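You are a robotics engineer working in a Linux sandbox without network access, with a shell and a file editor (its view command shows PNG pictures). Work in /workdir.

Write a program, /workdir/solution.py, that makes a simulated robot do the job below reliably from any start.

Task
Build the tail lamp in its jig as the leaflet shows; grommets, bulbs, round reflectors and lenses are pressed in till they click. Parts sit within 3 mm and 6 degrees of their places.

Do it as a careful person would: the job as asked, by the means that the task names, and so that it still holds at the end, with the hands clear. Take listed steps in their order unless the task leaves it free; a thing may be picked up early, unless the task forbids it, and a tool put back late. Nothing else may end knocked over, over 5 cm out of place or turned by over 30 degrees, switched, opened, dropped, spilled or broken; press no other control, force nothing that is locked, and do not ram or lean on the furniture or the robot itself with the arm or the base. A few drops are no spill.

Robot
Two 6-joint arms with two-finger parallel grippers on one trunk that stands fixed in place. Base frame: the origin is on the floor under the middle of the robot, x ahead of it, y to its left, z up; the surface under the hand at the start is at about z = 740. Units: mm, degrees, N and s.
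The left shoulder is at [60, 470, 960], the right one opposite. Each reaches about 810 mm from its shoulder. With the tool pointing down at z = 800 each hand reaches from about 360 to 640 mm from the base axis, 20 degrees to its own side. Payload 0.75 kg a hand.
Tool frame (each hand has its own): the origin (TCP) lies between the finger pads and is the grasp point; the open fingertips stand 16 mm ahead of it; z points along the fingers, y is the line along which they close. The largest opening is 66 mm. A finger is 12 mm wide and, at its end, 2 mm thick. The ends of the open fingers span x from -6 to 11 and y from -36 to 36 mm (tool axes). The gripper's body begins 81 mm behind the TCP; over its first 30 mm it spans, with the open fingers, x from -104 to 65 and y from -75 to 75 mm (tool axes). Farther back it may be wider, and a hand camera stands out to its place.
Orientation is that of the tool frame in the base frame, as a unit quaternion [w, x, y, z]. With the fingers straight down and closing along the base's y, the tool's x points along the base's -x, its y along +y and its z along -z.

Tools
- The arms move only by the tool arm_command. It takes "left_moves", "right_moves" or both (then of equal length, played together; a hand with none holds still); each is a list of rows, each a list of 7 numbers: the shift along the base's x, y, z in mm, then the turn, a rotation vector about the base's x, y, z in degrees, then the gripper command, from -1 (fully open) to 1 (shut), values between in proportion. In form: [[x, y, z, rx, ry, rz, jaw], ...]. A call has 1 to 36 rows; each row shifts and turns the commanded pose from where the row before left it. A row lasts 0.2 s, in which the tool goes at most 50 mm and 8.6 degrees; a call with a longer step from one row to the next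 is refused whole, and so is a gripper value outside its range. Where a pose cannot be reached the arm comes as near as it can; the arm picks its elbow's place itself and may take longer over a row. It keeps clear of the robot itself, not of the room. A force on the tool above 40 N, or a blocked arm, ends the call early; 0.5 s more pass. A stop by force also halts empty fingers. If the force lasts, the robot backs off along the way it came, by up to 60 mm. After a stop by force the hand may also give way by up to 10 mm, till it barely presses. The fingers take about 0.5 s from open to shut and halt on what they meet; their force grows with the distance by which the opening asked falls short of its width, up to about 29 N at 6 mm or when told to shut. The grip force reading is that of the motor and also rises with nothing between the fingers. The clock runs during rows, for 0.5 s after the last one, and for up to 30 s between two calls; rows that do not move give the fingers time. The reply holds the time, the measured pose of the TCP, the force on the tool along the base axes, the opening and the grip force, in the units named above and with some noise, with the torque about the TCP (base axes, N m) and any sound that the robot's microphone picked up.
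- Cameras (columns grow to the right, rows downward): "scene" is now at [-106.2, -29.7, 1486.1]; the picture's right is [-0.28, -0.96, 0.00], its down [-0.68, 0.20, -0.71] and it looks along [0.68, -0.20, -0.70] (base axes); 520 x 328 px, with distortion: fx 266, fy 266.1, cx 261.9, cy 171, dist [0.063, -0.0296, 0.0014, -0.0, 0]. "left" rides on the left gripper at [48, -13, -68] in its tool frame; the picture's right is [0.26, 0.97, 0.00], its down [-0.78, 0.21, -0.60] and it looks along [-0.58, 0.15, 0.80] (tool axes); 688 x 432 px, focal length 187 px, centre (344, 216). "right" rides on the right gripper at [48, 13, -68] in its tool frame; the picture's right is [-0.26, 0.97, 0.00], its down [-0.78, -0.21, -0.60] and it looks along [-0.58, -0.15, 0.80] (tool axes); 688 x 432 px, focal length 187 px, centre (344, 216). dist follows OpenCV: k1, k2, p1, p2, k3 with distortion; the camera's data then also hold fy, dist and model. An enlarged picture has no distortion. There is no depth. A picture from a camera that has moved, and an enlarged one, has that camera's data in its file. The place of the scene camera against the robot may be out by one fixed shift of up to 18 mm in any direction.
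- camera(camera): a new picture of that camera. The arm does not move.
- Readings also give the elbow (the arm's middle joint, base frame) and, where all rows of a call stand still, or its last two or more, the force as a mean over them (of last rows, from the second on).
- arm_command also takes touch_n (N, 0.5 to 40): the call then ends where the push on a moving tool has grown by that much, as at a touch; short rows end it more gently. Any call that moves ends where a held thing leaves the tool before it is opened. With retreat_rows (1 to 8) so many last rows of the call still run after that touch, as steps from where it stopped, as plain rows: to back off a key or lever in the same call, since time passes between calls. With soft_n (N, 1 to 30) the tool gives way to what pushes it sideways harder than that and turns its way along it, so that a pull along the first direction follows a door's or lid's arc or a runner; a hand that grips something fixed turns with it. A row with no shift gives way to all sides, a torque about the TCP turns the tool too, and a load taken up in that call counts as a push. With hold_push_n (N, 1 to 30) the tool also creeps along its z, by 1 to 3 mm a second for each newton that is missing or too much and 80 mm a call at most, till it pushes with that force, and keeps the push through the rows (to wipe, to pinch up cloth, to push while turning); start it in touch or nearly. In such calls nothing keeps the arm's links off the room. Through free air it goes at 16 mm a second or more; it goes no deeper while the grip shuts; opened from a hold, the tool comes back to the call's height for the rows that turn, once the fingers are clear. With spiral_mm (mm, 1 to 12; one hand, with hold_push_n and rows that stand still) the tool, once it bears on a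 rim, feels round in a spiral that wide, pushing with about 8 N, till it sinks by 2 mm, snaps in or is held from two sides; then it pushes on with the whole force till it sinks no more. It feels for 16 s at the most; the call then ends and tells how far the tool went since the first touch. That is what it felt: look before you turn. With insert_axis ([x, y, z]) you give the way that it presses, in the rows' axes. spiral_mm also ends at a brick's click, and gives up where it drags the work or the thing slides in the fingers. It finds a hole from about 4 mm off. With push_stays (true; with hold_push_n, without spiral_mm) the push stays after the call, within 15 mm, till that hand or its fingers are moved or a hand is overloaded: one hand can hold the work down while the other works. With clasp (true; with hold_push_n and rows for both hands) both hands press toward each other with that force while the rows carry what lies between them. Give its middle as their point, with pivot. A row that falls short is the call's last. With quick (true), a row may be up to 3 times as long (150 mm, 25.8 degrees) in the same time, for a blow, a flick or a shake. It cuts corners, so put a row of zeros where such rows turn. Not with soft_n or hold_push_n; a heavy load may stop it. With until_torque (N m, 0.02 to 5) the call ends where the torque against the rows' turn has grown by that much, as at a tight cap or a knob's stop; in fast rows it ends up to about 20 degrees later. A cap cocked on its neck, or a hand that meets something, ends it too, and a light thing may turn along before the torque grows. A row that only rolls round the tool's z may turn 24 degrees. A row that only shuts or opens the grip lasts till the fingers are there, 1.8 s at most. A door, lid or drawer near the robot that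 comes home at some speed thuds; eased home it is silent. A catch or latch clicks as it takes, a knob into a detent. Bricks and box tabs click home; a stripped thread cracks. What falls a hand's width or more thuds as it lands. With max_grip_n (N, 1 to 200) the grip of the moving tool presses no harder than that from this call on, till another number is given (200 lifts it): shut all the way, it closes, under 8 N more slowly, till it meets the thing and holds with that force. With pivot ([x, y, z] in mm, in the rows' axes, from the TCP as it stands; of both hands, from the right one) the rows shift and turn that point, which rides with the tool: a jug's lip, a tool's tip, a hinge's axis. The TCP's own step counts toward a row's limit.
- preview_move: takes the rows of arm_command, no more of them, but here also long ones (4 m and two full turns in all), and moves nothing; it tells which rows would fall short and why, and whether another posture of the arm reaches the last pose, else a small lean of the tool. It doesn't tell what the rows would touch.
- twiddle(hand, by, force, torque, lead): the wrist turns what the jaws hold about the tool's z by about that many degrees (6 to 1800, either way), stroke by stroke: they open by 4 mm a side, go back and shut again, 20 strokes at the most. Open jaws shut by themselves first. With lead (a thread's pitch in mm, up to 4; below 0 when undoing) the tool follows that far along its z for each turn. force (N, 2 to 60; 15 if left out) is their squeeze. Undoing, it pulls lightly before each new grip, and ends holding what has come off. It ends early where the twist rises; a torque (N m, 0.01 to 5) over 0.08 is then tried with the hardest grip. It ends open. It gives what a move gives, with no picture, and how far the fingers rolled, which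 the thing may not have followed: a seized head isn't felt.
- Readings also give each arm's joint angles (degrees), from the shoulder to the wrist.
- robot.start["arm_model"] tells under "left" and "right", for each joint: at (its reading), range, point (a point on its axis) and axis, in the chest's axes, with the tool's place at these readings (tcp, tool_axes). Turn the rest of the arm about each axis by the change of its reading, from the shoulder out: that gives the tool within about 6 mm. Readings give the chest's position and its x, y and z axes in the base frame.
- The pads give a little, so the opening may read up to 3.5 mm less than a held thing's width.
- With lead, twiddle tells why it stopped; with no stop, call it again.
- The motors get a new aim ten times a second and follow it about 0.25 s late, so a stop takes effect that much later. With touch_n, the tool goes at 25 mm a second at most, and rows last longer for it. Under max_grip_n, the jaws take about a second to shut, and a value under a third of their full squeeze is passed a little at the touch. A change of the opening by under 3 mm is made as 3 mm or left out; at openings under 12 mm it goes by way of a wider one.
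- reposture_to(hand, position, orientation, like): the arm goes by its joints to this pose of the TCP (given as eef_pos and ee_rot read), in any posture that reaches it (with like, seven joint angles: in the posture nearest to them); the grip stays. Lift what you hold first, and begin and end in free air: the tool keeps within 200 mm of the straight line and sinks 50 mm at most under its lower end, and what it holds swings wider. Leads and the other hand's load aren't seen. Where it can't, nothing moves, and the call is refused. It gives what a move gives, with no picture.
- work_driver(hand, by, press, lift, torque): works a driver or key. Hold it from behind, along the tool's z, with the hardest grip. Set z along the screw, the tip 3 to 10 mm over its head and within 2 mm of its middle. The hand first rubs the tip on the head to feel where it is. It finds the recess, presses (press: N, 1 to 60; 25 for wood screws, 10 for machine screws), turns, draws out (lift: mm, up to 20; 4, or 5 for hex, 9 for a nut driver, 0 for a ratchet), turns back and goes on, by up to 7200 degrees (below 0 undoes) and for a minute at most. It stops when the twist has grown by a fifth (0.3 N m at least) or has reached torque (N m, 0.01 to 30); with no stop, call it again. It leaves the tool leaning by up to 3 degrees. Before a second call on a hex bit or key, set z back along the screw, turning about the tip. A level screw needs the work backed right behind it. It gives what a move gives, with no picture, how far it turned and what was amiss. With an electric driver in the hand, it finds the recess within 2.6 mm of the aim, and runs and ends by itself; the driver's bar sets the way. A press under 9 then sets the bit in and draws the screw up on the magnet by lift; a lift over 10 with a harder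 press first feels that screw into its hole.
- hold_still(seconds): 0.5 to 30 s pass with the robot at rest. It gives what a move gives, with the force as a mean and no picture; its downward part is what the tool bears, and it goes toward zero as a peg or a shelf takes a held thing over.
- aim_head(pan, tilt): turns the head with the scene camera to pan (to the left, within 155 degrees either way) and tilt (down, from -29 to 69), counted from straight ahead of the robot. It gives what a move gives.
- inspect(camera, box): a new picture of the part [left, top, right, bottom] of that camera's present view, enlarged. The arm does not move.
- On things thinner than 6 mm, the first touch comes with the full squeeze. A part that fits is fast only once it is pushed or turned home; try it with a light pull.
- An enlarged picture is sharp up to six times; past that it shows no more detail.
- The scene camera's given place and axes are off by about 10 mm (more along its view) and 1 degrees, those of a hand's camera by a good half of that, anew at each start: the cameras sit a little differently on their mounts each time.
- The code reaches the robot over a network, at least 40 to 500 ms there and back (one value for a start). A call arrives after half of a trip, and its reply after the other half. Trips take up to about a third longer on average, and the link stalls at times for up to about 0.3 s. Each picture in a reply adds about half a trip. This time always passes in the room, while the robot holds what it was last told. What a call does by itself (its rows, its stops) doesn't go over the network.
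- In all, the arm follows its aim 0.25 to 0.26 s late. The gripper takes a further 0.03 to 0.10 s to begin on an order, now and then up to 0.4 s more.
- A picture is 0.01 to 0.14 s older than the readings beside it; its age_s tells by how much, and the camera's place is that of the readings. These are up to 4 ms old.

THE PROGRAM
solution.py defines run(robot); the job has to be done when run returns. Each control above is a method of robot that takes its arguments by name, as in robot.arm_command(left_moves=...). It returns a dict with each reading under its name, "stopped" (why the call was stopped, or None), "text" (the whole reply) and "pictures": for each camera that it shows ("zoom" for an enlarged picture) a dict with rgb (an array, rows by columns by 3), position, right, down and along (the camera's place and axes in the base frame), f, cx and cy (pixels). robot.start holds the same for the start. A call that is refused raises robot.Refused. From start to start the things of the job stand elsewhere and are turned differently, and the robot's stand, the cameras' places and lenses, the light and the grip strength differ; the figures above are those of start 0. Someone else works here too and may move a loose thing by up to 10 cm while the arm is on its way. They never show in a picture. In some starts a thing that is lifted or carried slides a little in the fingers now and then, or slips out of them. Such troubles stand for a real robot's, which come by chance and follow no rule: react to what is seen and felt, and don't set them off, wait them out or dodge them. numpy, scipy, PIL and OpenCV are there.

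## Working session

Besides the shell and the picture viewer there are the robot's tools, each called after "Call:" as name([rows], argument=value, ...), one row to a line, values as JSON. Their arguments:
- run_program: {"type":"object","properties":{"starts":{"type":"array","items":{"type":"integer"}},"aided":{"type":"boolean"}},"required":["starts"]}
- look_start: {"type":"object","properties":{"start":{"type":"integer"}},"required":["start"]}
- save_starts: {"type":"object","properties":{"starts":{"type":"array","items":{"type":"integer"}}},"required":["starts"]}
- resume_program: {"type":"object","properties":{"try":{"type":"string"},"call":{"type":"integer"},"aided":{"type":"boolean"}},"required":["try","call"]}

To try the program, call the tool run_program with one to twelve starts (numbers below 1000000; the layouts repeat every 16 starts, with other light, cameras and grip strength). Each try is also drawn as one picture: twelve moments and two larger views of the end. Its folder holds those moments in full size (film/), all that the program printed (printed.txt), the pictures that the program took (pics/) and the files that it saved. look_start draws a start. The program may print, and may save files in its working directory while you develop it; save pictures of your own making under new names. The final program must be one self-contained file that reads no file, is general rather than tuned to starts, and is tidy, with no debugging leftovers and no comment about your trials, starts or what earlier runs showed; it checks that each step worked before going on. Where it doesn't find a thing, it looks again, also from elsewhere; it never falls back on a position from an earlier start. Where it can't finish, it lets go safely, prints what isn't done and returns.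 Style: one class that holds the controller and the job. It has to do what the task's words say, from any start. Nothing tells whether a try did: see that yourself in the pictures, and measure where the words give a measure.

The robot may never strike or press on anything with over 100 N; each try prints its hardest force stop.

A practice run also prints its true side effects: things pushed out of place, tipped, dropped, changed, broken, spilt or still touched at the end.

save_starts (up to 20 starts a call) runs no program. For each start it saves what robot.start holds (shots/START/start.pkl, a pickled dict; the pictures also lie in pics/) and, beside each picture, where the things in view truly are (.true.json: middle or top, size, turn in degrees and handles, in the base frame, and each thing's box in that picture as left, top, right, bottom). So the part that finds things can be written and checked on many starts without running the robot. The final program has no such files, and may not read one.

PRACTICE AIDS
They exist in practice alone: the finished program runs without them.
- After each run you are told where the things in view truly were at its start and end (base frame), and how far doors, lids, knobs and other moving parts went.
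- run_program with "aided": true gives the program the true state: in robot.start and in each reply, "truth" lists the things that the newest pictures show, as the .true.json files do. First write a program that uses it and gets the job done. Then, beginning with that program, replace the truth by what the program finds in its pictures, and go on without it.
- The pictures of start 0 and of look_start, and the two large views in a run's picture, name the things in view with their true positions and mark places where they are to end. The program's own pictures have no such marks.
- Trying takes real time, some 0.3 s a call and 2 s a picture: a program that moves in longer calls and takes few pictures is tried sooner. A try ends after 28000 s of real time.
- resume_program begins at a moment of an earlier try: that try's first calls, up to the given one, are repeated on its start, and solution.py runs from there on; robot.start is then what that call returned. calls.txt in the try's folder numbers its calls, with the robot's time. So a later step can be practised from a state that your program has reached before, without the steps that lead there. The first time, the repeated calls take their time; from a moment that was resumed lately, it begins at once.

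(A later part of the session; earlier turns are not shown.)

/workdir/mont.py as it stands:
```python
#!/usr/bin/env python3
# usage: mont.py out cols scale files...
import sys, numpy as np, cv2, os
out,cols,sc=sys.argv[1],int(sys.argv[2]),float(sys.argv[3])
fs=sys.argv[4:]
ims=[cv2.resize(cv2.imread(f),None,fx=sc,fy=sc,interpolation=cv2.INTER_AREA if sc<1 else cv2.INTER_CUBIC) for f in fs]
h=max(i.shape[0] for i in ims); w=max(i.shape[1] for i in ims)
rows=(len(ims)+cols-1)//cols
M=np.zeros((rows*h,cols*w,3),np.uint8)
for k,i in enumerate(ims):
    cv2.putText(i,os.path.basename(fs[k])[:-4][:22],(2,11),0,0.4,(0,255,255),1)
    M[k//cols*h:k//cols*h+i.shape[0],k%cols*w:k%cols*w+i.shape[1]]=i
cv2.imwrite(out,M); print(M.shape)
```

```bash
cd /workdir
cat > solution.py <<'EOF'
import numpy as np, pickle, time
def run(robot):
    s=robot.start
    l=np.array(s['left_eef_pos']); r=np.array(s['right_eef_pos'])
    dl=(np.array([200,620,1060])-l)/18; dr=(np.array([250,-560,1080])-r)/18
    a=robot.arm_command(left_moves=[[*dl,0,0,0,-1]]*18,right_moves=[[*dr,0,0,0,-1]]*18)
    a=robot.aim_head(pan=0,tilt=52)
    a=robot.camera(camera='scene')
    T={}
    for y in (115,170):
        for x in (105,195,285,375):
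            a=robot.inspect(camera='scene',box=[x,y,x+104,y+65])
            for t in a.get('truth',[]): T[(t['name'],tuple(t['centre']))]=t
    pickle.dump(list(T.values()),open('truth.pkl','wb'))
EOF
```

```text
(no output)
```

Call:
run_program(starts=[0,3], aided=true)

```text
start 0: the program ran to its end; ended at 9 s after 11 calls; force stops 0; side effects: none; picture: runs/005_start0/film.png
truly, at the start (base frame, mm): lamp jig middle [422.0, -130.0, 756.0], turned 174.0 degrees; lamp housing middle [520.0, 169.0, 764.0], turned -89.0 degrees; reflector bowl middle [589.0, -327.0, 762.0], turned 82.0 degrees; reflector bowl middle [555.0, -394.0, 762.0], turned -90.0 degrees; reflector bowl middle [555.0, -466.0, 762.0], turned -90.0 degrees; reflector bowl middle [487.0, -624.0, 753.0], turned -118.0 degrees; steel collar middle [372.0, -364.0, 761.0], turned 92.0 degrees; steel collar middle [344.0, -451.0, 761.0], turned 167.0 degrees; steel collar middle [627.0, -503.0, 749.0], turned 110.0 degrees; amber bulb middle [316.0, -500.0, 770.0], turned -118.0 degrees; white bulb middle [501.0, -425.0, 770.0], turned -114.0 degrees; white bulb middle [345.0, -408.0, 770.0], turned 80.0 degrees; amber bulb middle [447.0, -558.0, 770.0], turned -76.0 degrees; amber lens middle [412.0, 87.0, 767.0], turned -89.0 degrees; red lens middle [410.0, 217.0, 767.0], turned -89.0 degrees; amber lens middle [327.0, 86.0, 767.0], turned -89.0 degrees
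truly, at the end (base frame, mm): lamp jig middle [422.0, -130.0, 756.0], turned 174.0 degrees; lamp housing middle [520.0, 169.0, 764.0], turned -89.0 degrees; reflector bowl middle [589.0, -327.0, 762.0], turned 82.0 degrees; reflector bowl middle [555.0, -394.0, 762.0], turned -90.0 degrees; reflector bowl middle [555.0, -466.0, 762.0], turned -90.0 degrees; reflector bowl middle [487.0, -624.0, 753.0], turned -118.0 degrees; steel collar middle [372.0, -364.0, 761.0], turned 92.0 degrees; steel collar middle [344.0, -451.0, 761.0], turned 167.0 degrees; steel collar middle [627.0, -503.0, 749.0], turned 110.0 degrees; amber bulb middle [316.0, -500.0, 770.0], turned -118.0 degrees; white bulb middle [501.0, -425.0, 770.0], turned -114.0 degrees; white bulb middle [345.0, -408.0, 770.0], turned 80.0 degrees; amber bulb middle [447.0, -558.0, 770.0], turned -76.0 degrees; amber lens middle [412.0, 87.0, 767.0], turned -89.0 degrees; red lens middle [410.0, 217.0, 767.0], turned -89.0 degrees; amber lens middle [327.0, 86.0, 767.0], turned -89.0 degrees

start 3: the program ran to its end; ended at 7 s after 11 calls; force stops 0; side effects: none; picture: runs/005_start3/film.png
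truly, at the start (base frame, mm): lamp jig middle [480.0, -30.0, 756.0], turned -90.0 degrees; lamp housing middle [581.0, 319.0, 764.0], turned 91.0 degrees; reflector bowl middle [592.0, -224.0, 762.0], turned 7.0 degrees; reflector bowl middle [418.0, -278.0, 762.0], turned 74.0 degrees; reflector bowl middle [597.0, -363.0, 762.0], turned 129.0 degrees; reflector bowl middle [555.0, -438.0, 762.0], turned -90.0 degrees; steel collar middle [342.0, -250.0, 762.0], turned -90.0 degrees; steel collar middle [367.0, -370.0, 761.0], turned -22.0 degrees; steel collar middle [340.0, -479.0, 752.0], turned 58.0 degrees; amber bulb middle [354.0, -161.0, 750.0], turned -46.0 degrees; white bulb middle [515.0, -392.0, 759.0], turned -100.0 degrees; white bulb middle [452.0, -335.0, 770.0], turned 58.0 degrees; amber bulb middle [527.0, -505.0, 761.0], turned 144.0 degrees; amber lens middle [418.0, 190.0, 767.0], turned -90.0 degrees; red lens middle [430.0, 374.0, 767.0], turned 88.0 degrees; amber lens middle [331.0, 227.0, 767.0], turned -180.0 degrees
truly, at the end (base frame, mm): lamp jig middle [480.0, -30.0, 756.0], turned -90.0 degrees; lamp housing middle [581.0, 319.0, 764.0], turned 91.0 degrees; reflector bowl middle [592.0, -224.0, 762.0], turned 7.0 degrees; reflector bowl middle [418.0, -278.0, 762.0], turned 74.0 degrees; reflector bowl middle [597.0, -363.0, 762.0], turned 129.0 degrees; reflector bowl middle [555.0, -438.0, 762.0], turned -90.0 degrees; steel collar middle [342.0, -250.0, 762.0], turned -90.0 degrees; steel collar middle [367.0, -370.0, 761.0], turned -22.0 degrees; steel collar middle [340.0, -479.0, 752.0], turned 58.0 degrees; amber bulb middle [354.0, -161.0, 750.0], turned -46.0 degrees; white bulb middle [515.0, -392.0, 759.0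], turned -100.0 degrees; white bulb middle [452.0, -335.0, 770.0], turned 58.0 degrees; amber bulb middle [527.0, -505.0, 761.0], turned 144.0 degrees; amber lens middle [418.0, 190.0, 767.0], turned -90.0 degrees; red lens middle [430.0, 374.0, 767.0], turned 88.0 degrees; amber lens middle [331.0, 227.0, 767.0], turned -180.0 degrees
```

```bash
cd /workdir; ls runs; d=$(ls -d runs/*start3|tail -1); ./mont.py v/a.png 3 0.8 $d/pics/003_scene.png $d/pics/*zoom.png; python3 -c "
import pickle
for t in pickle.load(open('$d/truth.pkl','rb'))[14:]: print(t)"
```

```text
002_start1
003_start0
004_start0
005_start0
005_start3
{'name': 'red lens', 'centre': [430.0, 374.0, 767.0], 'size': [116.0, 56.0, 36.0], 'yaw': 88.0, 'tilt': 0, 'foot_top_z': [749.0, 785.0]}
{'name': 'amber lens', 'centre': [331.0, 227.0, 767.0], 'size': [58.0, 56.0, 36.0], 'yaw': -180.0, 'tilt': 0, 'foot_top_z': [749.0, 785.0]}[ WARN:0@0.016] global loadsave.cpp:275 findDecoder imread_('runs/005_start3/pics/003_scene.png'): can't open/read file: check file path/integrity
Traceback (most recent call last):
  File "/workdir/./mont.py", line 6, in <module>
    ims=[cv2.resize(cv2.imread(f),None,fx=sc,fy=sc,interpolation=cv2.INTER_AREA if sc<1 else cv2.INTER_CUBIC) for f in fs]
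         ~~~~~~~~~~^^^^^^^^^^^^^^^^^^^^^^^^^^^^^^^^^^^^^^^^^^^^^^^^^^^^^^^^^^^^^^^^^^^^^^^^^^^^^^^^^^^^^^^^^^
cv2.error: OpenCV(4.12.0) /io/opencv/modules/imgproc/src/resize.cpp:4208: error: (-215:Assertion failed) !ssize.empty() in function 'resize'
```

View /workdir/v/a.png

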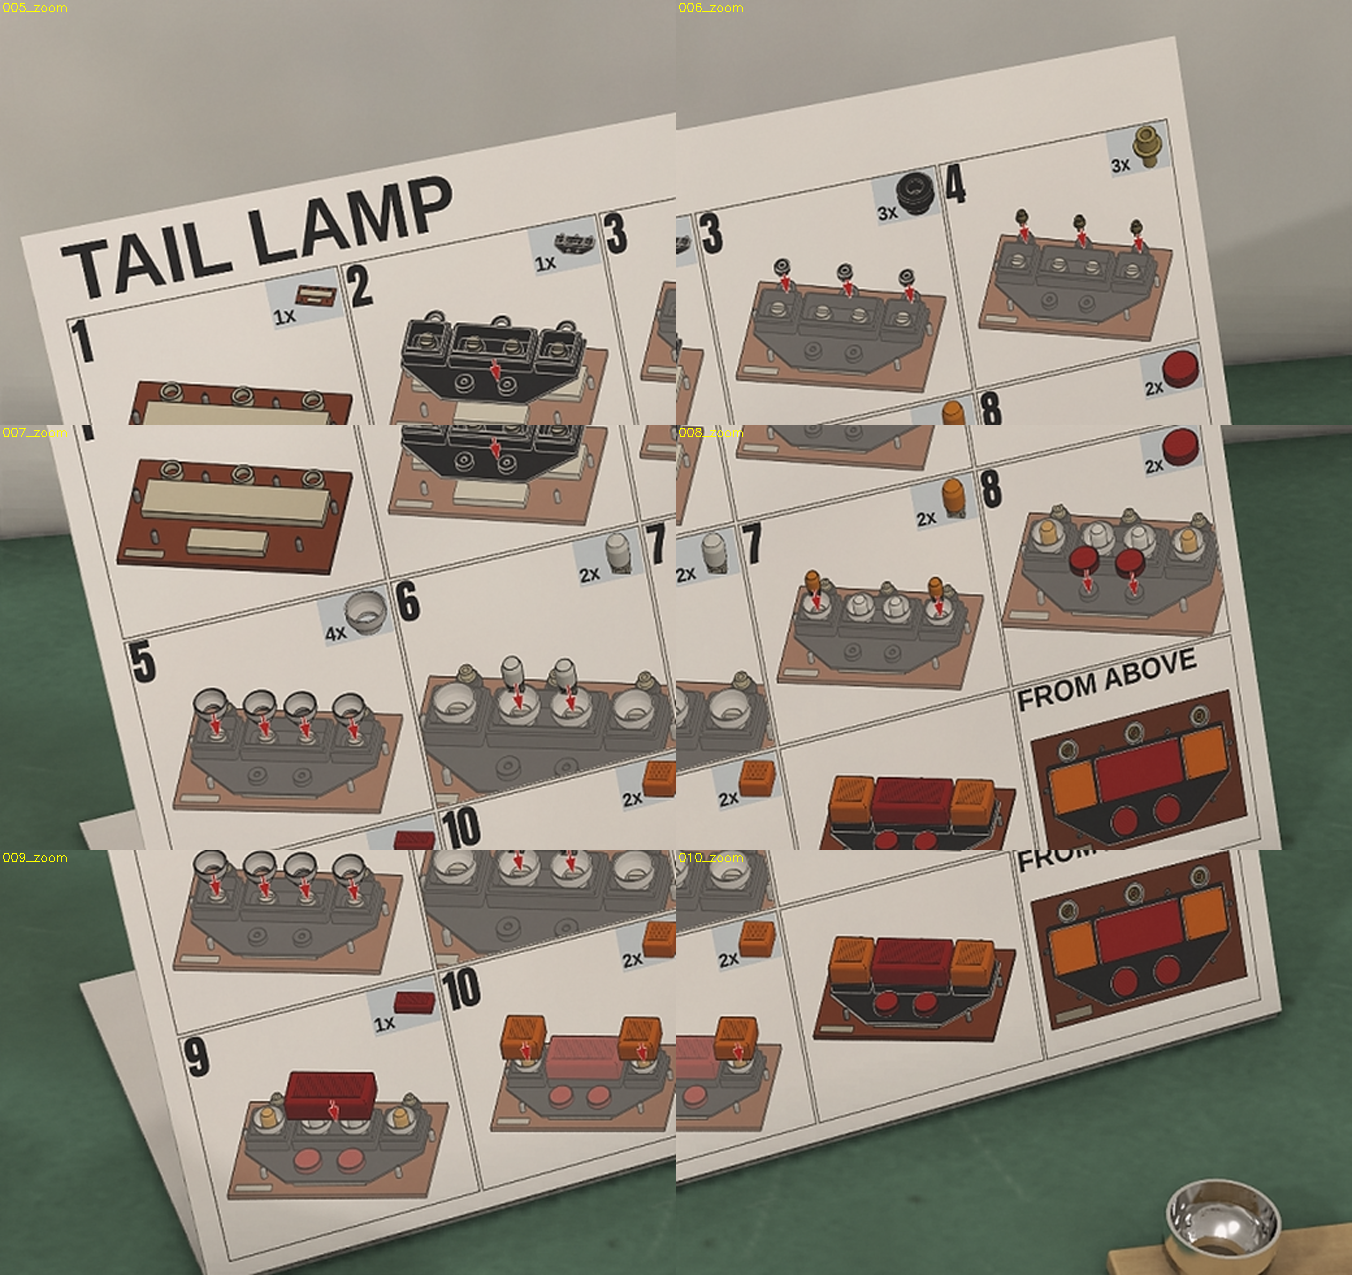

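```bash
cd /workdir; ls runs/005_start3 runs/005_start3/pics runs/005_start0/pics
```

```text
runs/005_start0/pics:
000_left.json
000_left.png
000_right.json
000_right.png
000_scene.json
000_scene.png
004_scene.json
004_scene.png
005_zoom.json
005_zoom.png
006_zoom.json
006_zoom.png
007_zoom.json
007_zoom.png
008_zoom.json
008_zoom.png
009_zoom.json
009_zoom.png
010_zoom.json
010_zoom.png
011_zoom.json
011_zoom.png
012_zoom.json
012_zoom.png

runs/005_start3:
calls.txt
film
film.png
pics
printed.txt
solution.py
truth.pkl

runs/005_start3/pics:
000_left.json
000_left.png
000_right.json
000_right.png
000_scene.json
000_scene.png
004_scene.json
004_scene.png
005_zoom.json
005_zoom.png
006_zoom.json
006_zoom.png
007_zoom.json
007_zoom.png
008_zoom.json
008_zoom.png
009_zoom.json
009_zoom.png
010_zoom.json
010_zoom.png
011_zoom.json
011_zoom.png
012_zoom.json
012_zoom.png
```

```bash
cd /workdir; cat > ortho.py <<'EOF'
import json,glob,sys,numpy as np,cv2
def load(f):
    p=json.load(open(f[:-4]+'.json')); p={k:(np.array(v) if isinstance(v,list) else v) for k,v in p.items()}
    p['rgb']=cv2.imread(f)[:,:,::-1].copy(); return p
def ortho(pics,z=755,res=1.0,x=(240,780),y=(-680,520)):
    X,Y=np.meshgrid(np.arange(x[1],x[0],-res),np.arange(y[1],y[0],-res),indexing='ij')
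    P=np.stack([X,Y,np.full_like(X,z)],-1); out=np.zeros(X.shape+(3,),np.uint8)
    for p in pics:
        d=P-p['position']; w=d@p['along']
        u=(p['cx']+p['f']*(d@p['right'])/w-.5).astype('f4'); v=(p['cy']+p['f']*(d@p['down'])/w-.5).astype('f4')
        h,ww=p['rgb'].shape[:2]; m=(u>-.5)&(u<ww-.5)&(v>-.5)&(v<h-.5)
        out[m]=cv2.remap(p['rgb'],u,v,cv2.INTER_CUBIC,borderMode=cv2.BORDER_REPLICATE)[m]
    return out
if __name__=='__main__':
    O=[]
    for d in sys.argv[2:]:
        o=ortho([load(f) for f in sorted(glob.glob(d+'/pics/*zoom.png'))]); cv2.putText(o,d.split('_')[-1],(5,20),0,.7,(255,255,0),2); O.append(o)
    cv2.imwrite(sys.argv[1],np.vstack(O)[:,:,::-1])
EOF
python3 ortho.py v/a.png runs/005_start0 runs/005_start3
```

```text
(no output)
```

View /workdir/v/a.png

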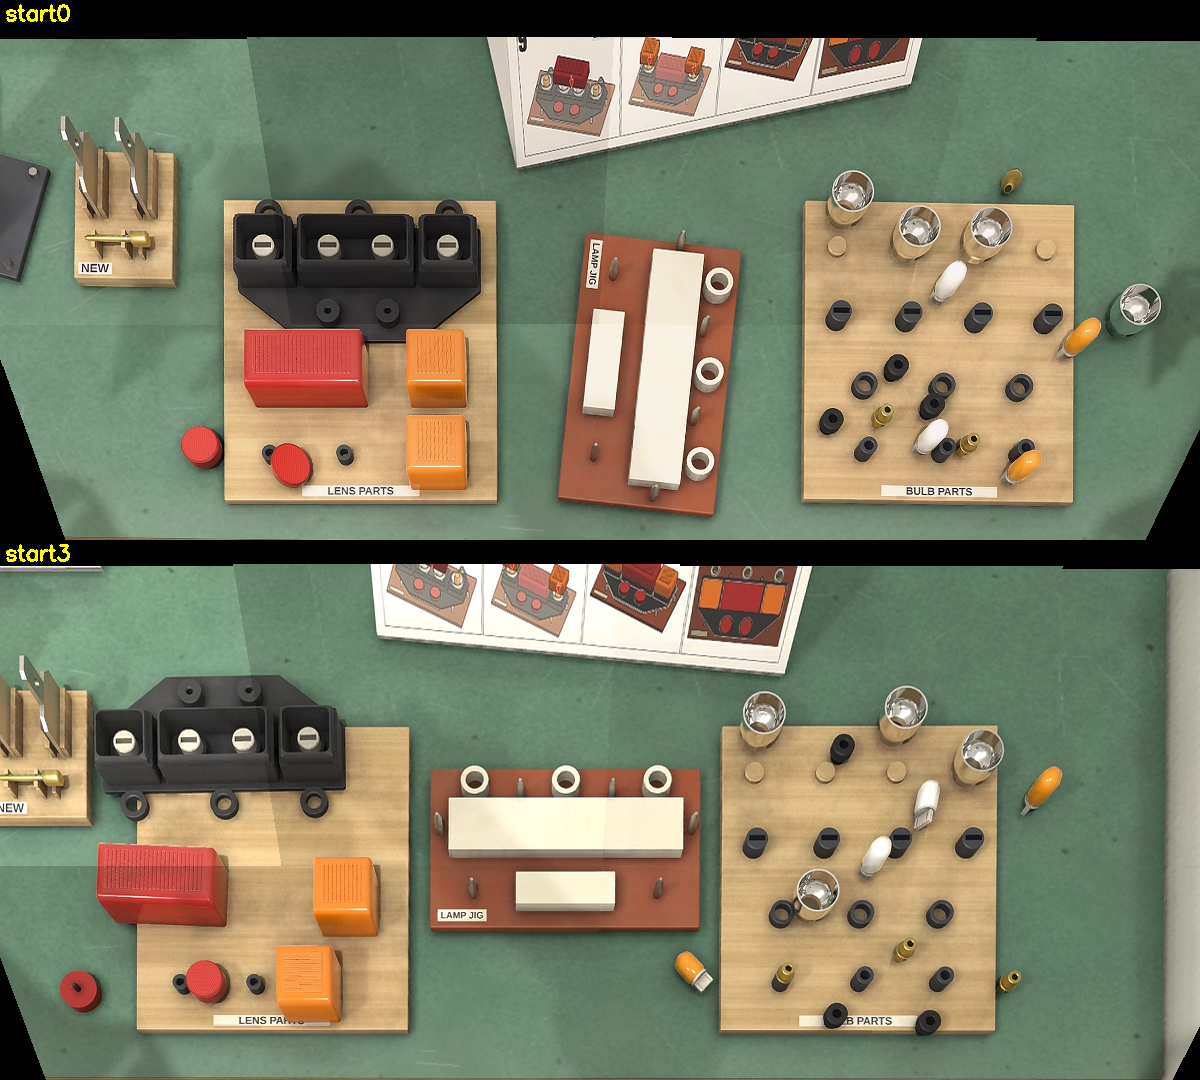

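Call:
run_program(starts=[1,2,4,5,6,7,8], aided=true)

```text
start 1: the program ran to its end; ended at 8 s after 11 calls; force stops 0; side effects: none; picture: runs/006_start1/film.png
truly, at the start (base frame, mm): lamp jig middle [580.0, -30.0, 756.0], turned -90.0 degrees; lamp housing middle [628.0, 277.0, 764.0], turned -88.0 degrees; reflector bowl middle [512.0, -459.0, 762.0], turned -104.0 degrees; reflector bowl middle [720.0, -263.0, 757.0], turned -156.0 degrees; reflector bowl middle [728.0, -379.0, 758.0], turned -160.0 degrees; reflector bowl middle [650.0, -489.0, 753.0], turned -179.0 degrees; steel collar middle [433.0, -276.0, 761.0], turned 147.0 degrees; steel collar middle [548.0, -268.0, 761.0], turned -103.0 degrees; steel collar middle [456.0, -464.0, 761.0], turned -157.0 degrees; amber bulb middle [421.0, -446.0, 770.0], turned -97.0 degrees; white bulb middle [619.0, -273.0, 770.0], turned 76.0 degrees; white bulb middle [497.0, -294.0, 770.0], turned -38.0 degrees; amber bulb middle [633.0, -435.0, 770.0], turned -36.0 degrees; amber lens middle [521.0, 193.0, 767.0], turned -88.0 degrees; red lens middle [517.0, 323.0, 767.0], turned -88.0 degrees; amber lens middle [436.0, 190.0, 767.0], turned -88.0 degrees
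truly, at the end (base frame, mm): lamp jig middle [580.0, -30.0, 756.0], turned -90.0 degrees; lamp housing middle [628.0, 277.0, 764.0], turned -88.0 degrees; reflector bowl middle [512.0, -459.0, 762.0], turned -104.0 degrees; reflector bowl middle [720.0, -263.0, 757.0], turned -156.0 degrees; reflector bowl middle [728.0, -379.0, 758.0], turned -160.0 degrees; reflector bowl middle [650.0, -489.0, 753.0], turned -179.0 degrees; steel collar middle [433.0, -276.0, 761.0], turned 147.0 degrees; steel collar middle [456.0, -464.0, 761.0], turned -157.0 degrees; amber bulb middle [421.0, -446.0, 770.0], turned -97.0 degrees; white bulb middle [619.0, -273.0, 770.0], turned 76.0 degrees; white bulb middle [497.0, -294.0, 770.0], turned -38.0 degrees; amber bulb middle [633.0, -435.0, 770.0], turned -36.0 degrees; amber lens middle [521.0, 193.0, 767.0], turned -88.0 degrees; red lens middle [517.0, 323.0, 767.0], turned -88.0 degrees; amber lens middle [436.0, 190.0, 767.0], turned -88.0 degrees; round reflector middle [502.0, 437.0, 749.0], turned -114.0 degrees

start 2: the program ran to its end; ended at 10 s after 11 calls; force stops 0; side effects: none; picture: runs/006_start2/film.png
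truly, at the start (base frame, mm): lamp jig middle [420.0, -86.0, 756.0], turned -4.0 degrees; lamp housing middle [585.0, 200.0, 764.0], turned -86.0 degrees; reflector bowl middle [330.0, -282.0, 762.0], turned -92.0 degrees; reflector bowl middle [526.0, -407.0, 762.0], turned -163.0 degrees; reflector bowl middle [628.0, -510.0, 753.0], turned 80.0 degrees; reflector bowl middle [512.0, -535.0, 762.0], turned -15.0 degrees; steel collar middle [380.0, -448.0, 761.0], turned -180.0 degrees; steel collar middle [423.0, -434.0, 761.0], turned -112.0 degrees; steel collar middle [384.0, -557.0, 761.0], turned 24.0 degrees; amber bulb middle [360.0, -517.0, 770.0], turned 135.0 degrees; white bulb middle [451.0, -356.0, 770.0], turned -90.0 degrees; white bulb middle [512.0, -473.0, 770.0], turned 50.0 degrees; amber bulb middle [504.0, -606.0, 761.0], turned 105.0 degrees; amber lens middle [418.0, 90.0, 767.0], turned -90.0 degrees; red lens middle [442.0, 222.0, 767.0], turned -90.0 degrees; amber lens middle [333.0, 90.0, 767.0], turned -90.0 degrees
truly, at the end (base frame, mm): lamp jig middle [420.0, -86.0, 756.0], turned -4.0 degrees; lamp housing middle [585.0, 200.0, 764.0], turned -86.0 degrees; reflector bowl middle [330.0, -282.0, 762.0], turned -92.0 degrees; reflector bowl middle [526.0, -407.0, 762.0], turned -163.0 degrees; reflector bowl middle [628.0, -510.0, 753.0], turned 80.0 degrees; reflector bowl middle [512.0, -535.0, 762.0], turned -15.0 degrees; steel collar middle [380.0, -448.0, 761.0], turned -180.0 degrees; steel collar middle [423.0, -434.0, 761.0], turned -112.0 degrees; steel collar middle [384.0, -557.0, 761.0], turned 24.0 degrees; amber bulb middle [360.0, -517.0, 770.0], turned 135.0 degrees; white bulb middle [451.0, -356.0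, 770.0], turned -90.0 degrees; white bulb middle [512.0, -473.0, 770.0], turned 50.0 degrees; amber bulb middle [504.0, -606.0, 761.0], turned 105.0 degrees; amber lens middle [418.0, 90.0, 767.0], turned -90.0 degrees; red lens middle [442.0, 222.0, 767.0], turned -90.0 degrees; amber lens middle [333.0, 90.0, 767.0], turned -90.0 degrees

start 4: the program ran to its end; ended at 7 s after 11 calls; force stops 0; side effects: none; picture: runs/006_start4/film.png
truly, at the start (base frame, mm): lamp jig middle [571.0, -12.0, 756.0], turned -14.0 degrees; lamp housing middle [633.0, 269.0, 764.0], turned -89.0 degrees; reflector bowl middle [706.0, -182.0, 757.0], turned -164.0 degrees; reflector bowl middle [720.0, -313.0, 757.0], turned 124.0 degrees; reflector bowl middle [655.0, -366.0, 762.0], turned -90.0 degrees; reflector bowl middle [654.0, -530.0, 753.0], turned -148.0 degrees; steel collar middle [401.0, -296.0, 761.0], turned 10.0 degrees; steel collar middle [438.0, -304.0, 761.0], turned -64.0 degrees; steel collar middle [400.0, -488.0, 749.0], turned -176.0 degrees; amber bulb middle [494.0, -203.0, 770.0], turned -56.0 degrees; white bulb middle [522.0, -300.0, 770.0], turned 3.0 degrees; white bulb middle [407.0, -379.0, 770.0], turned 103.0 degrees; amber bulb middle [550.0, -446.0, 770.0], turned -104.0 degrees; amber lens middle [524.0, 187.0, 767.0], turned -89.0 degrees; red lens middle [522.0, 317.0, 767.0], turned -89.0 degrees; amber lens middle [439.0, 186.0, 767.0], turned -89.0 degrees
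truly, at the end (base frame, mm): lamp jig middle [571.0, -12.0, 756.0], turned -14.0 degrees; lamp housing middle [633.0, 269.0, 764.0], turned -89.0 degrees; reflector bowl middle [706.0, -182.0, 757.0], turned -164.0 degrees; reflector bowl middle [720.0, -313.0, 757.0], turned 124.0 degrees; reflector bowl middle [655.0, -366.0, 762.0], turned -90.0 degrees; reflector bowl middle [654.0, -530.0, 753.0], turned -148.0 degrees; steel collar middle [401.0, -296.0, 761.0], turned 10.0 degrees; steel collar middle [438.0, -304.0, 761.0], turned -64.0 degrees; steel collar middle [400.0, -488.0, 749.0], turned -176.0 degrees; amber bulb middle [494.0, -203.0, 770.0], turned -56.0 degrees; white bulb middle [522.0, -300.0, 770.0], turned 3.0 degrees; white bulb middle [407.0, -379.0, 770.0], turned 103.0 degrees; amber bulb middle [550.0, -446.0, 770.0], turned -104.0 degrees; amber lens middle [524.0, 187.0, 767.0], turned -89.0 degrees; red lens middle [522.0, 317.0, 767.0], turned -89.0 degrees; amber lens middle [439.0, 186.0, 767.0], turned -89.0 degrees

start 5: the program ran to its end; ended at 6 s after 11 calls; force stops 0; side effects: none; picture: runs/006_start5/film.png
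truly, at the start (base frame, mm): lamp jig middle [511.0, 30.0, 756.0], turned 179.0 degrees; lamp housing middle [528.0, 270.0, 764.0], turned -90.0 degrees; reflector bowl middle [591.0, -212.0, 762.0], turned -156.0 degrees; reflector bowl middle [532.0, -325.0, 762.0], turned 81.0 degrees; reflector bowl middle [623.0, -284.0, 753.0], turned -155.0 degrees; reflector bowl middle [474.0, -494.0, 758.0], turned 64.0 degrees; steel collar middle [465.0, -292.0, 761.0], turned -62.0 degrees; steel collar middle [302.0, -286.0, 761.0], turned -55.0 degrees; steel collar middle [408.0, -459.0, 761.0], turned -86.0 degrees; amber bulb middle [514.0, -202.0, 770.0], turned -35.0 degrees; white bulb middle [632.0, -316.0, 750.0], turned -87.0 degrees; white bulb middle [460.0, -377.0, 770.0], turned 157.0 degrees; amber bulb middle [526.0, -512.0, 761.0], turned 99.0 degrees; amber lens middle [418.0, 190.0, 767.0], turned -90.0 degrees; red lens middle [405.0, 388.0, 767.0], turned -101.0 degrees; amber lens middle [333.0, 190.0, 767.0], turned -90.0 degrees
truly, at the end (base frame, mm): lamp jig middle [511.0, 30.0, 756.0], turned 179.0 degrees; lamp housing middle [528.0, 270.0, 764.0], turned -90.0 degrees; reflector bowl middle [591.0, -212.0, 762.0], turned -156.0 degrees; reflector bowl middle [532.0, -325.0, 762.0], turned 81.0 degrees; reflector bowl middle [623.0, -284.0, 753.0], turned -155.0 degrees; reflector bowl middle [474.0, -494.0, 758.0], turned 64.0 degrees; steel collar middle [465.0, -292.0, 761.0], turned -62.0 degrees; steel collar middle [302.0, -286.0, 761.0], turned -55.0 degrees; steel collar middle [408.0, -459.0, 761.0], turned -86.0 degrees; amber bulb middle [514.0, -202.0, 770.0], turned -35.0 degrees; white bulb middle [632.0, -316.0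, 750.0], turned -87.0 degrees; white bulb middle [460.0, -377.0, 770.0], turned 157.0 degrees; amber bulb middle [526.0, -512.0, 761.0], turned 99.0 degrees; amber lens middle [418.0, 190.0, 767.0], turned -90.0 degrees; red lens middle [405.0, 388.0, 767.0], turned -101.0 degrees; amber lens middle [333.0, 190.0, 767.0], turned -90.0 degrees

start 6: the program ran to its end; ended at 8 s after 11 calls; force stops 0; side effects: none; picture: runs/006_start6/film.png
truly, at the start (base frame, mm): lamp jig middle [480.0, -30.0, 756.0], turned -90.0 degrees; lamp housing middle [528.0, 270.0, 764.0], turned -90.0 degrees; reflector bowl middle [415.0, -464.0, 762.0], turned 78.0 degrees; reflector bowl middle [592.0, -300.0, 762.0], turned -5.0 degrees; reflector bowl middle [555.0, -366.0, 762.0], turned -90.0 degrees; reflector bowl middle [571.0, -517.0, 753.0], turned -19.0 degrees; steel collar middle [507.0, -347.0, 761.0], turned 180.0 degrees; steel collar middle [341.0, -384.0, 761.0], turned -70.0 degrees; steel collar middle [595.0, -464.0, 761.0], turned 15.0 degrees; amber bulb middle [446.0, -219.0, 770.0], turned 79.0 degrees; white bulb middle [452.0, -323.0, 770.0], turned -74.0 degrees; white bulb middle [446.0, -366.0, 770.0], turned -21.0 degrees; amber bulb middle [496.0, -483.0, 761.0], turned -161.0 degrees; amber lens middle [418.0, 190.0, 767.0], turned -90.0 degrees; red lens middle [418.0, 320.0, 767.0], turned -90.0 degrees; amber lens middle [333.0, 190.0, 767.0], turned -90.0 degrees
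truly, at the end (base frame, mm): lamp jig middle [480.0, -30.0, 756.0], turned -90.0 degrees; lamp housing middle [528.0, 270.0, 764.0], turned -90.0 degrees; reflector bowl middle [415.0, -464.0, 762.0], turned 78.0 degrees; reflector bowl middle [592.0, -300.0, 762.0], turned -5.0 degrees; reflector bowl middle [555.0, -366.0, 762.0], turned -90.0 degrees; reflector bowl middle [571.0, -517.0, 753.0], turned -19.0 degrees; steel collar middle [507.0, -347.0, 761.0], turned 180.0 degrees; steel collar middle [341.0, -384.0, 761.0], turned -70.0 degrees; steel collar middle [595.0, -464.0, 761.0], turned 15.0 degrees; amber bulb middle [446.0, -219.0, 770.0], turned 79.0 degrees; white bulb middle [452.0, -323.0, 770.0], turned -74.0 degrees; white bulb middle [446.0, -366.0, 770.0], turned -21.0 degrees; amber bulb middle [496.0, -483.0, 761.0], turned -161.0 degrees; amber lens middle [418.0, 190.0, 767.0], turned -90.0 degrees; red lens middle [418.0, 320.0, 767.0], turned -90.0 degrees; amber lens middle [333.0, 190.0, 767.0], turned -90.0 degrees

start 7: the program ran to its end; ended at 9 s after 11 calls; force stops 0; side effects: none; picture: runs/006_start7/film.png
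truly, at the start (base frame, mm): lamp jig middle [515.0, -67.0, 756.0], turned 175.0 degrees; lamp housing middle [540.0, 277.0, 764.0], turned -86.0 degrees; reflector bowl middle [551.0, -214.0, 762.0], turned -89.0 degrees; reflector bowl middle [553.0, -286.0, 762.0], turned -89.0 degrees; reflector bowl middle [587.0, -360.0, 762.0], turned -95.0 degrees; reflector bowl middle [511.0, -530.0, 753.0], turned -14.0 degrees; steel collar middle [425.0, -363.0, 761.0], turned 158.0 degrees; steel collar middle [514.0, -368.0, 761.0], turned 156.0 degrees; steel collar middle [306.0, -456.0, 761.0], turned 76.0 degrees; amber bulb middle [383.0, -203.0, 770.0], turned -172.0 degrees; white bulb middle [486.0, -313.0, 770.0], turned 25.0 degrees; white bulb middle [373.0, -281.0, 770.0], turned 80.0 degrees; amber bulb middle [443.0, -498.0, 761.0], turned -79.0 degrees; amber lens middle [436.0, 190.0, 767.0], turned -86.0 degrees; red lens middle [427.0, 320.0, 767.0], turned -86.0 degrees; amber lens middle [351.0, 184.0, 767.0], turned -86.0 degrees
truly, at the end (base frame, mm): lamp jig middle [515.0, -67.0, 756.0], turned 175.0 degrees; lamp housing middle [540.0, 277.0, 764.0], turned -86.0 degrees; reflector bowl middle [551.0, -214.0, 762.0], turned -89.0 degrees; reflector bowl middle [553.0, -286.0, 762.0], turned -89.0 degrees; reflector bowl middle [587.0, -360.0, 762.0], turned -95.0 degrees; reflector bowl middle [511.0, -530.0, 753.0], turned -14.0 degrees; steel collar middle [425.0, -363.0, 761.0], turned 158.0 degrees; steel collar middle [514.0, -368.0, 761.0], turned 156.0 degrees; steel collar middle [306.0, -456.0, 761.0], turned 76.0 degrees; amber bulb middle [383.0, -203.0, 770.0], turned -172.0 degrees; white bulb middle [486.0, -313.0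, 770.0], turned 25.0 degrees; white bulb middle [373.0, -281.0, 770.0], turned 80.0 degrees; amber bulb middle [443.0, -498.0, 761.0], turned -79.0 degrees; amber lens middle [436.0, 190.0, 767.0], turned -86.0 degrees; red lens middle [427.0, 320.0, 767.0], turned -86.0 degrees; amber lens middle [351.0, 184.0, 767.0], turned -86.0 degrees

start 8: the program ran to its end; ended at 11 s after 11 calls; force stops 0; side effects: none; picture: runs/006_start8/film.png
truly, at the start (base frame, mm): lamp jig middle [428.0, -162.0, 756.0], turned -13.0 degrees; lamp housing middle [489.0, 192.0, 764.0], turned -81.0 degrees; reflector bowl middle [536.0, -318.0, 762.0], turned 39.0 degrees; reflector bowl middle [538.0, -404.0, 762.0], turned 165.0 degrees; reflector bowl middle [540.0, -472.0, 762.0], turned -18.0 degrees; reflector bowl middle [505.0, -538.0, 762.0], turned -90.0 degrees; steel collar middle [457.0, -357.0, 761.0], turned -179.0 degrees; steel collar middle [260.0, -429.0, 761.0], turned -22.0 degrees; steel collar middle [261.0, -337.0, 761.0], turned 91.0 degrees; amber bulb middle [382.0, -308.0, 770.0], turned 178.0 degrees; white bulb middle [349.0, -407.0, 770.0], turned 117.0 degrees; white bulb middle [430.0, -466.0, 772.0], turned -90.0 degrees; amber bulb middle [467.0, -594.0, 761.0], turned 57.0 degrees; amber lens middle [393.0, 96.0, 767.0], turned -81.0 degrees; red lens middle [373.0, 225.0, 767.0], turned -81.0 degrees; amber lens middle [309.0, 83.0, 767.0], turned -81.0 degrees
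truly, at the end (base frame, mm): lamp jig middle [428.0, -162.0, 756.0], turned -13.0 degrees; lamp housing middle [489.0, 192.0, 764.0], turned -81.0 degrees; reflector bowl middle [536.0, -318.0, 762.0], turned 39.0 degrees; reflector bowl middle [538.0, -404.0, 762.0], turned 165.0 degrees; reflector bowl middle [540.0, -472.0, 762.0], turned -18.0 degrees; reflector bowl middle [505.0, -538.0, 762.0], turned -90.0 degrees; steel collar middle [457.0, -357.0, 761.0], turned -179.0 degrees; steel collar middle [260.0, -429.0, 761.0], turned -22.0 degrees; steel collar middle [261.0, -337.0, 761.0], turned 91.0 degrees; amber bulb middle [382.0, -308.0, 770.0], turned 178.0 degrees; white bulb middle [349.0, -407.0, 770.0], turned 117.0 degrees; white bulb middle [430.0, -466.0, 772.0], turned -90.0 degrees; amber bulb middle [467.0, -594.0, 761.0], turned 57.0 degrees; amber lens middle [393.0, 96.0, 767.0], turned -81.0 degrees; red lens middle [373.0, 225.0, 767.0], turned -81.0 degrees; amber lens middle [309.0, 83.0, 767.0], turned -81.0 degrees
```

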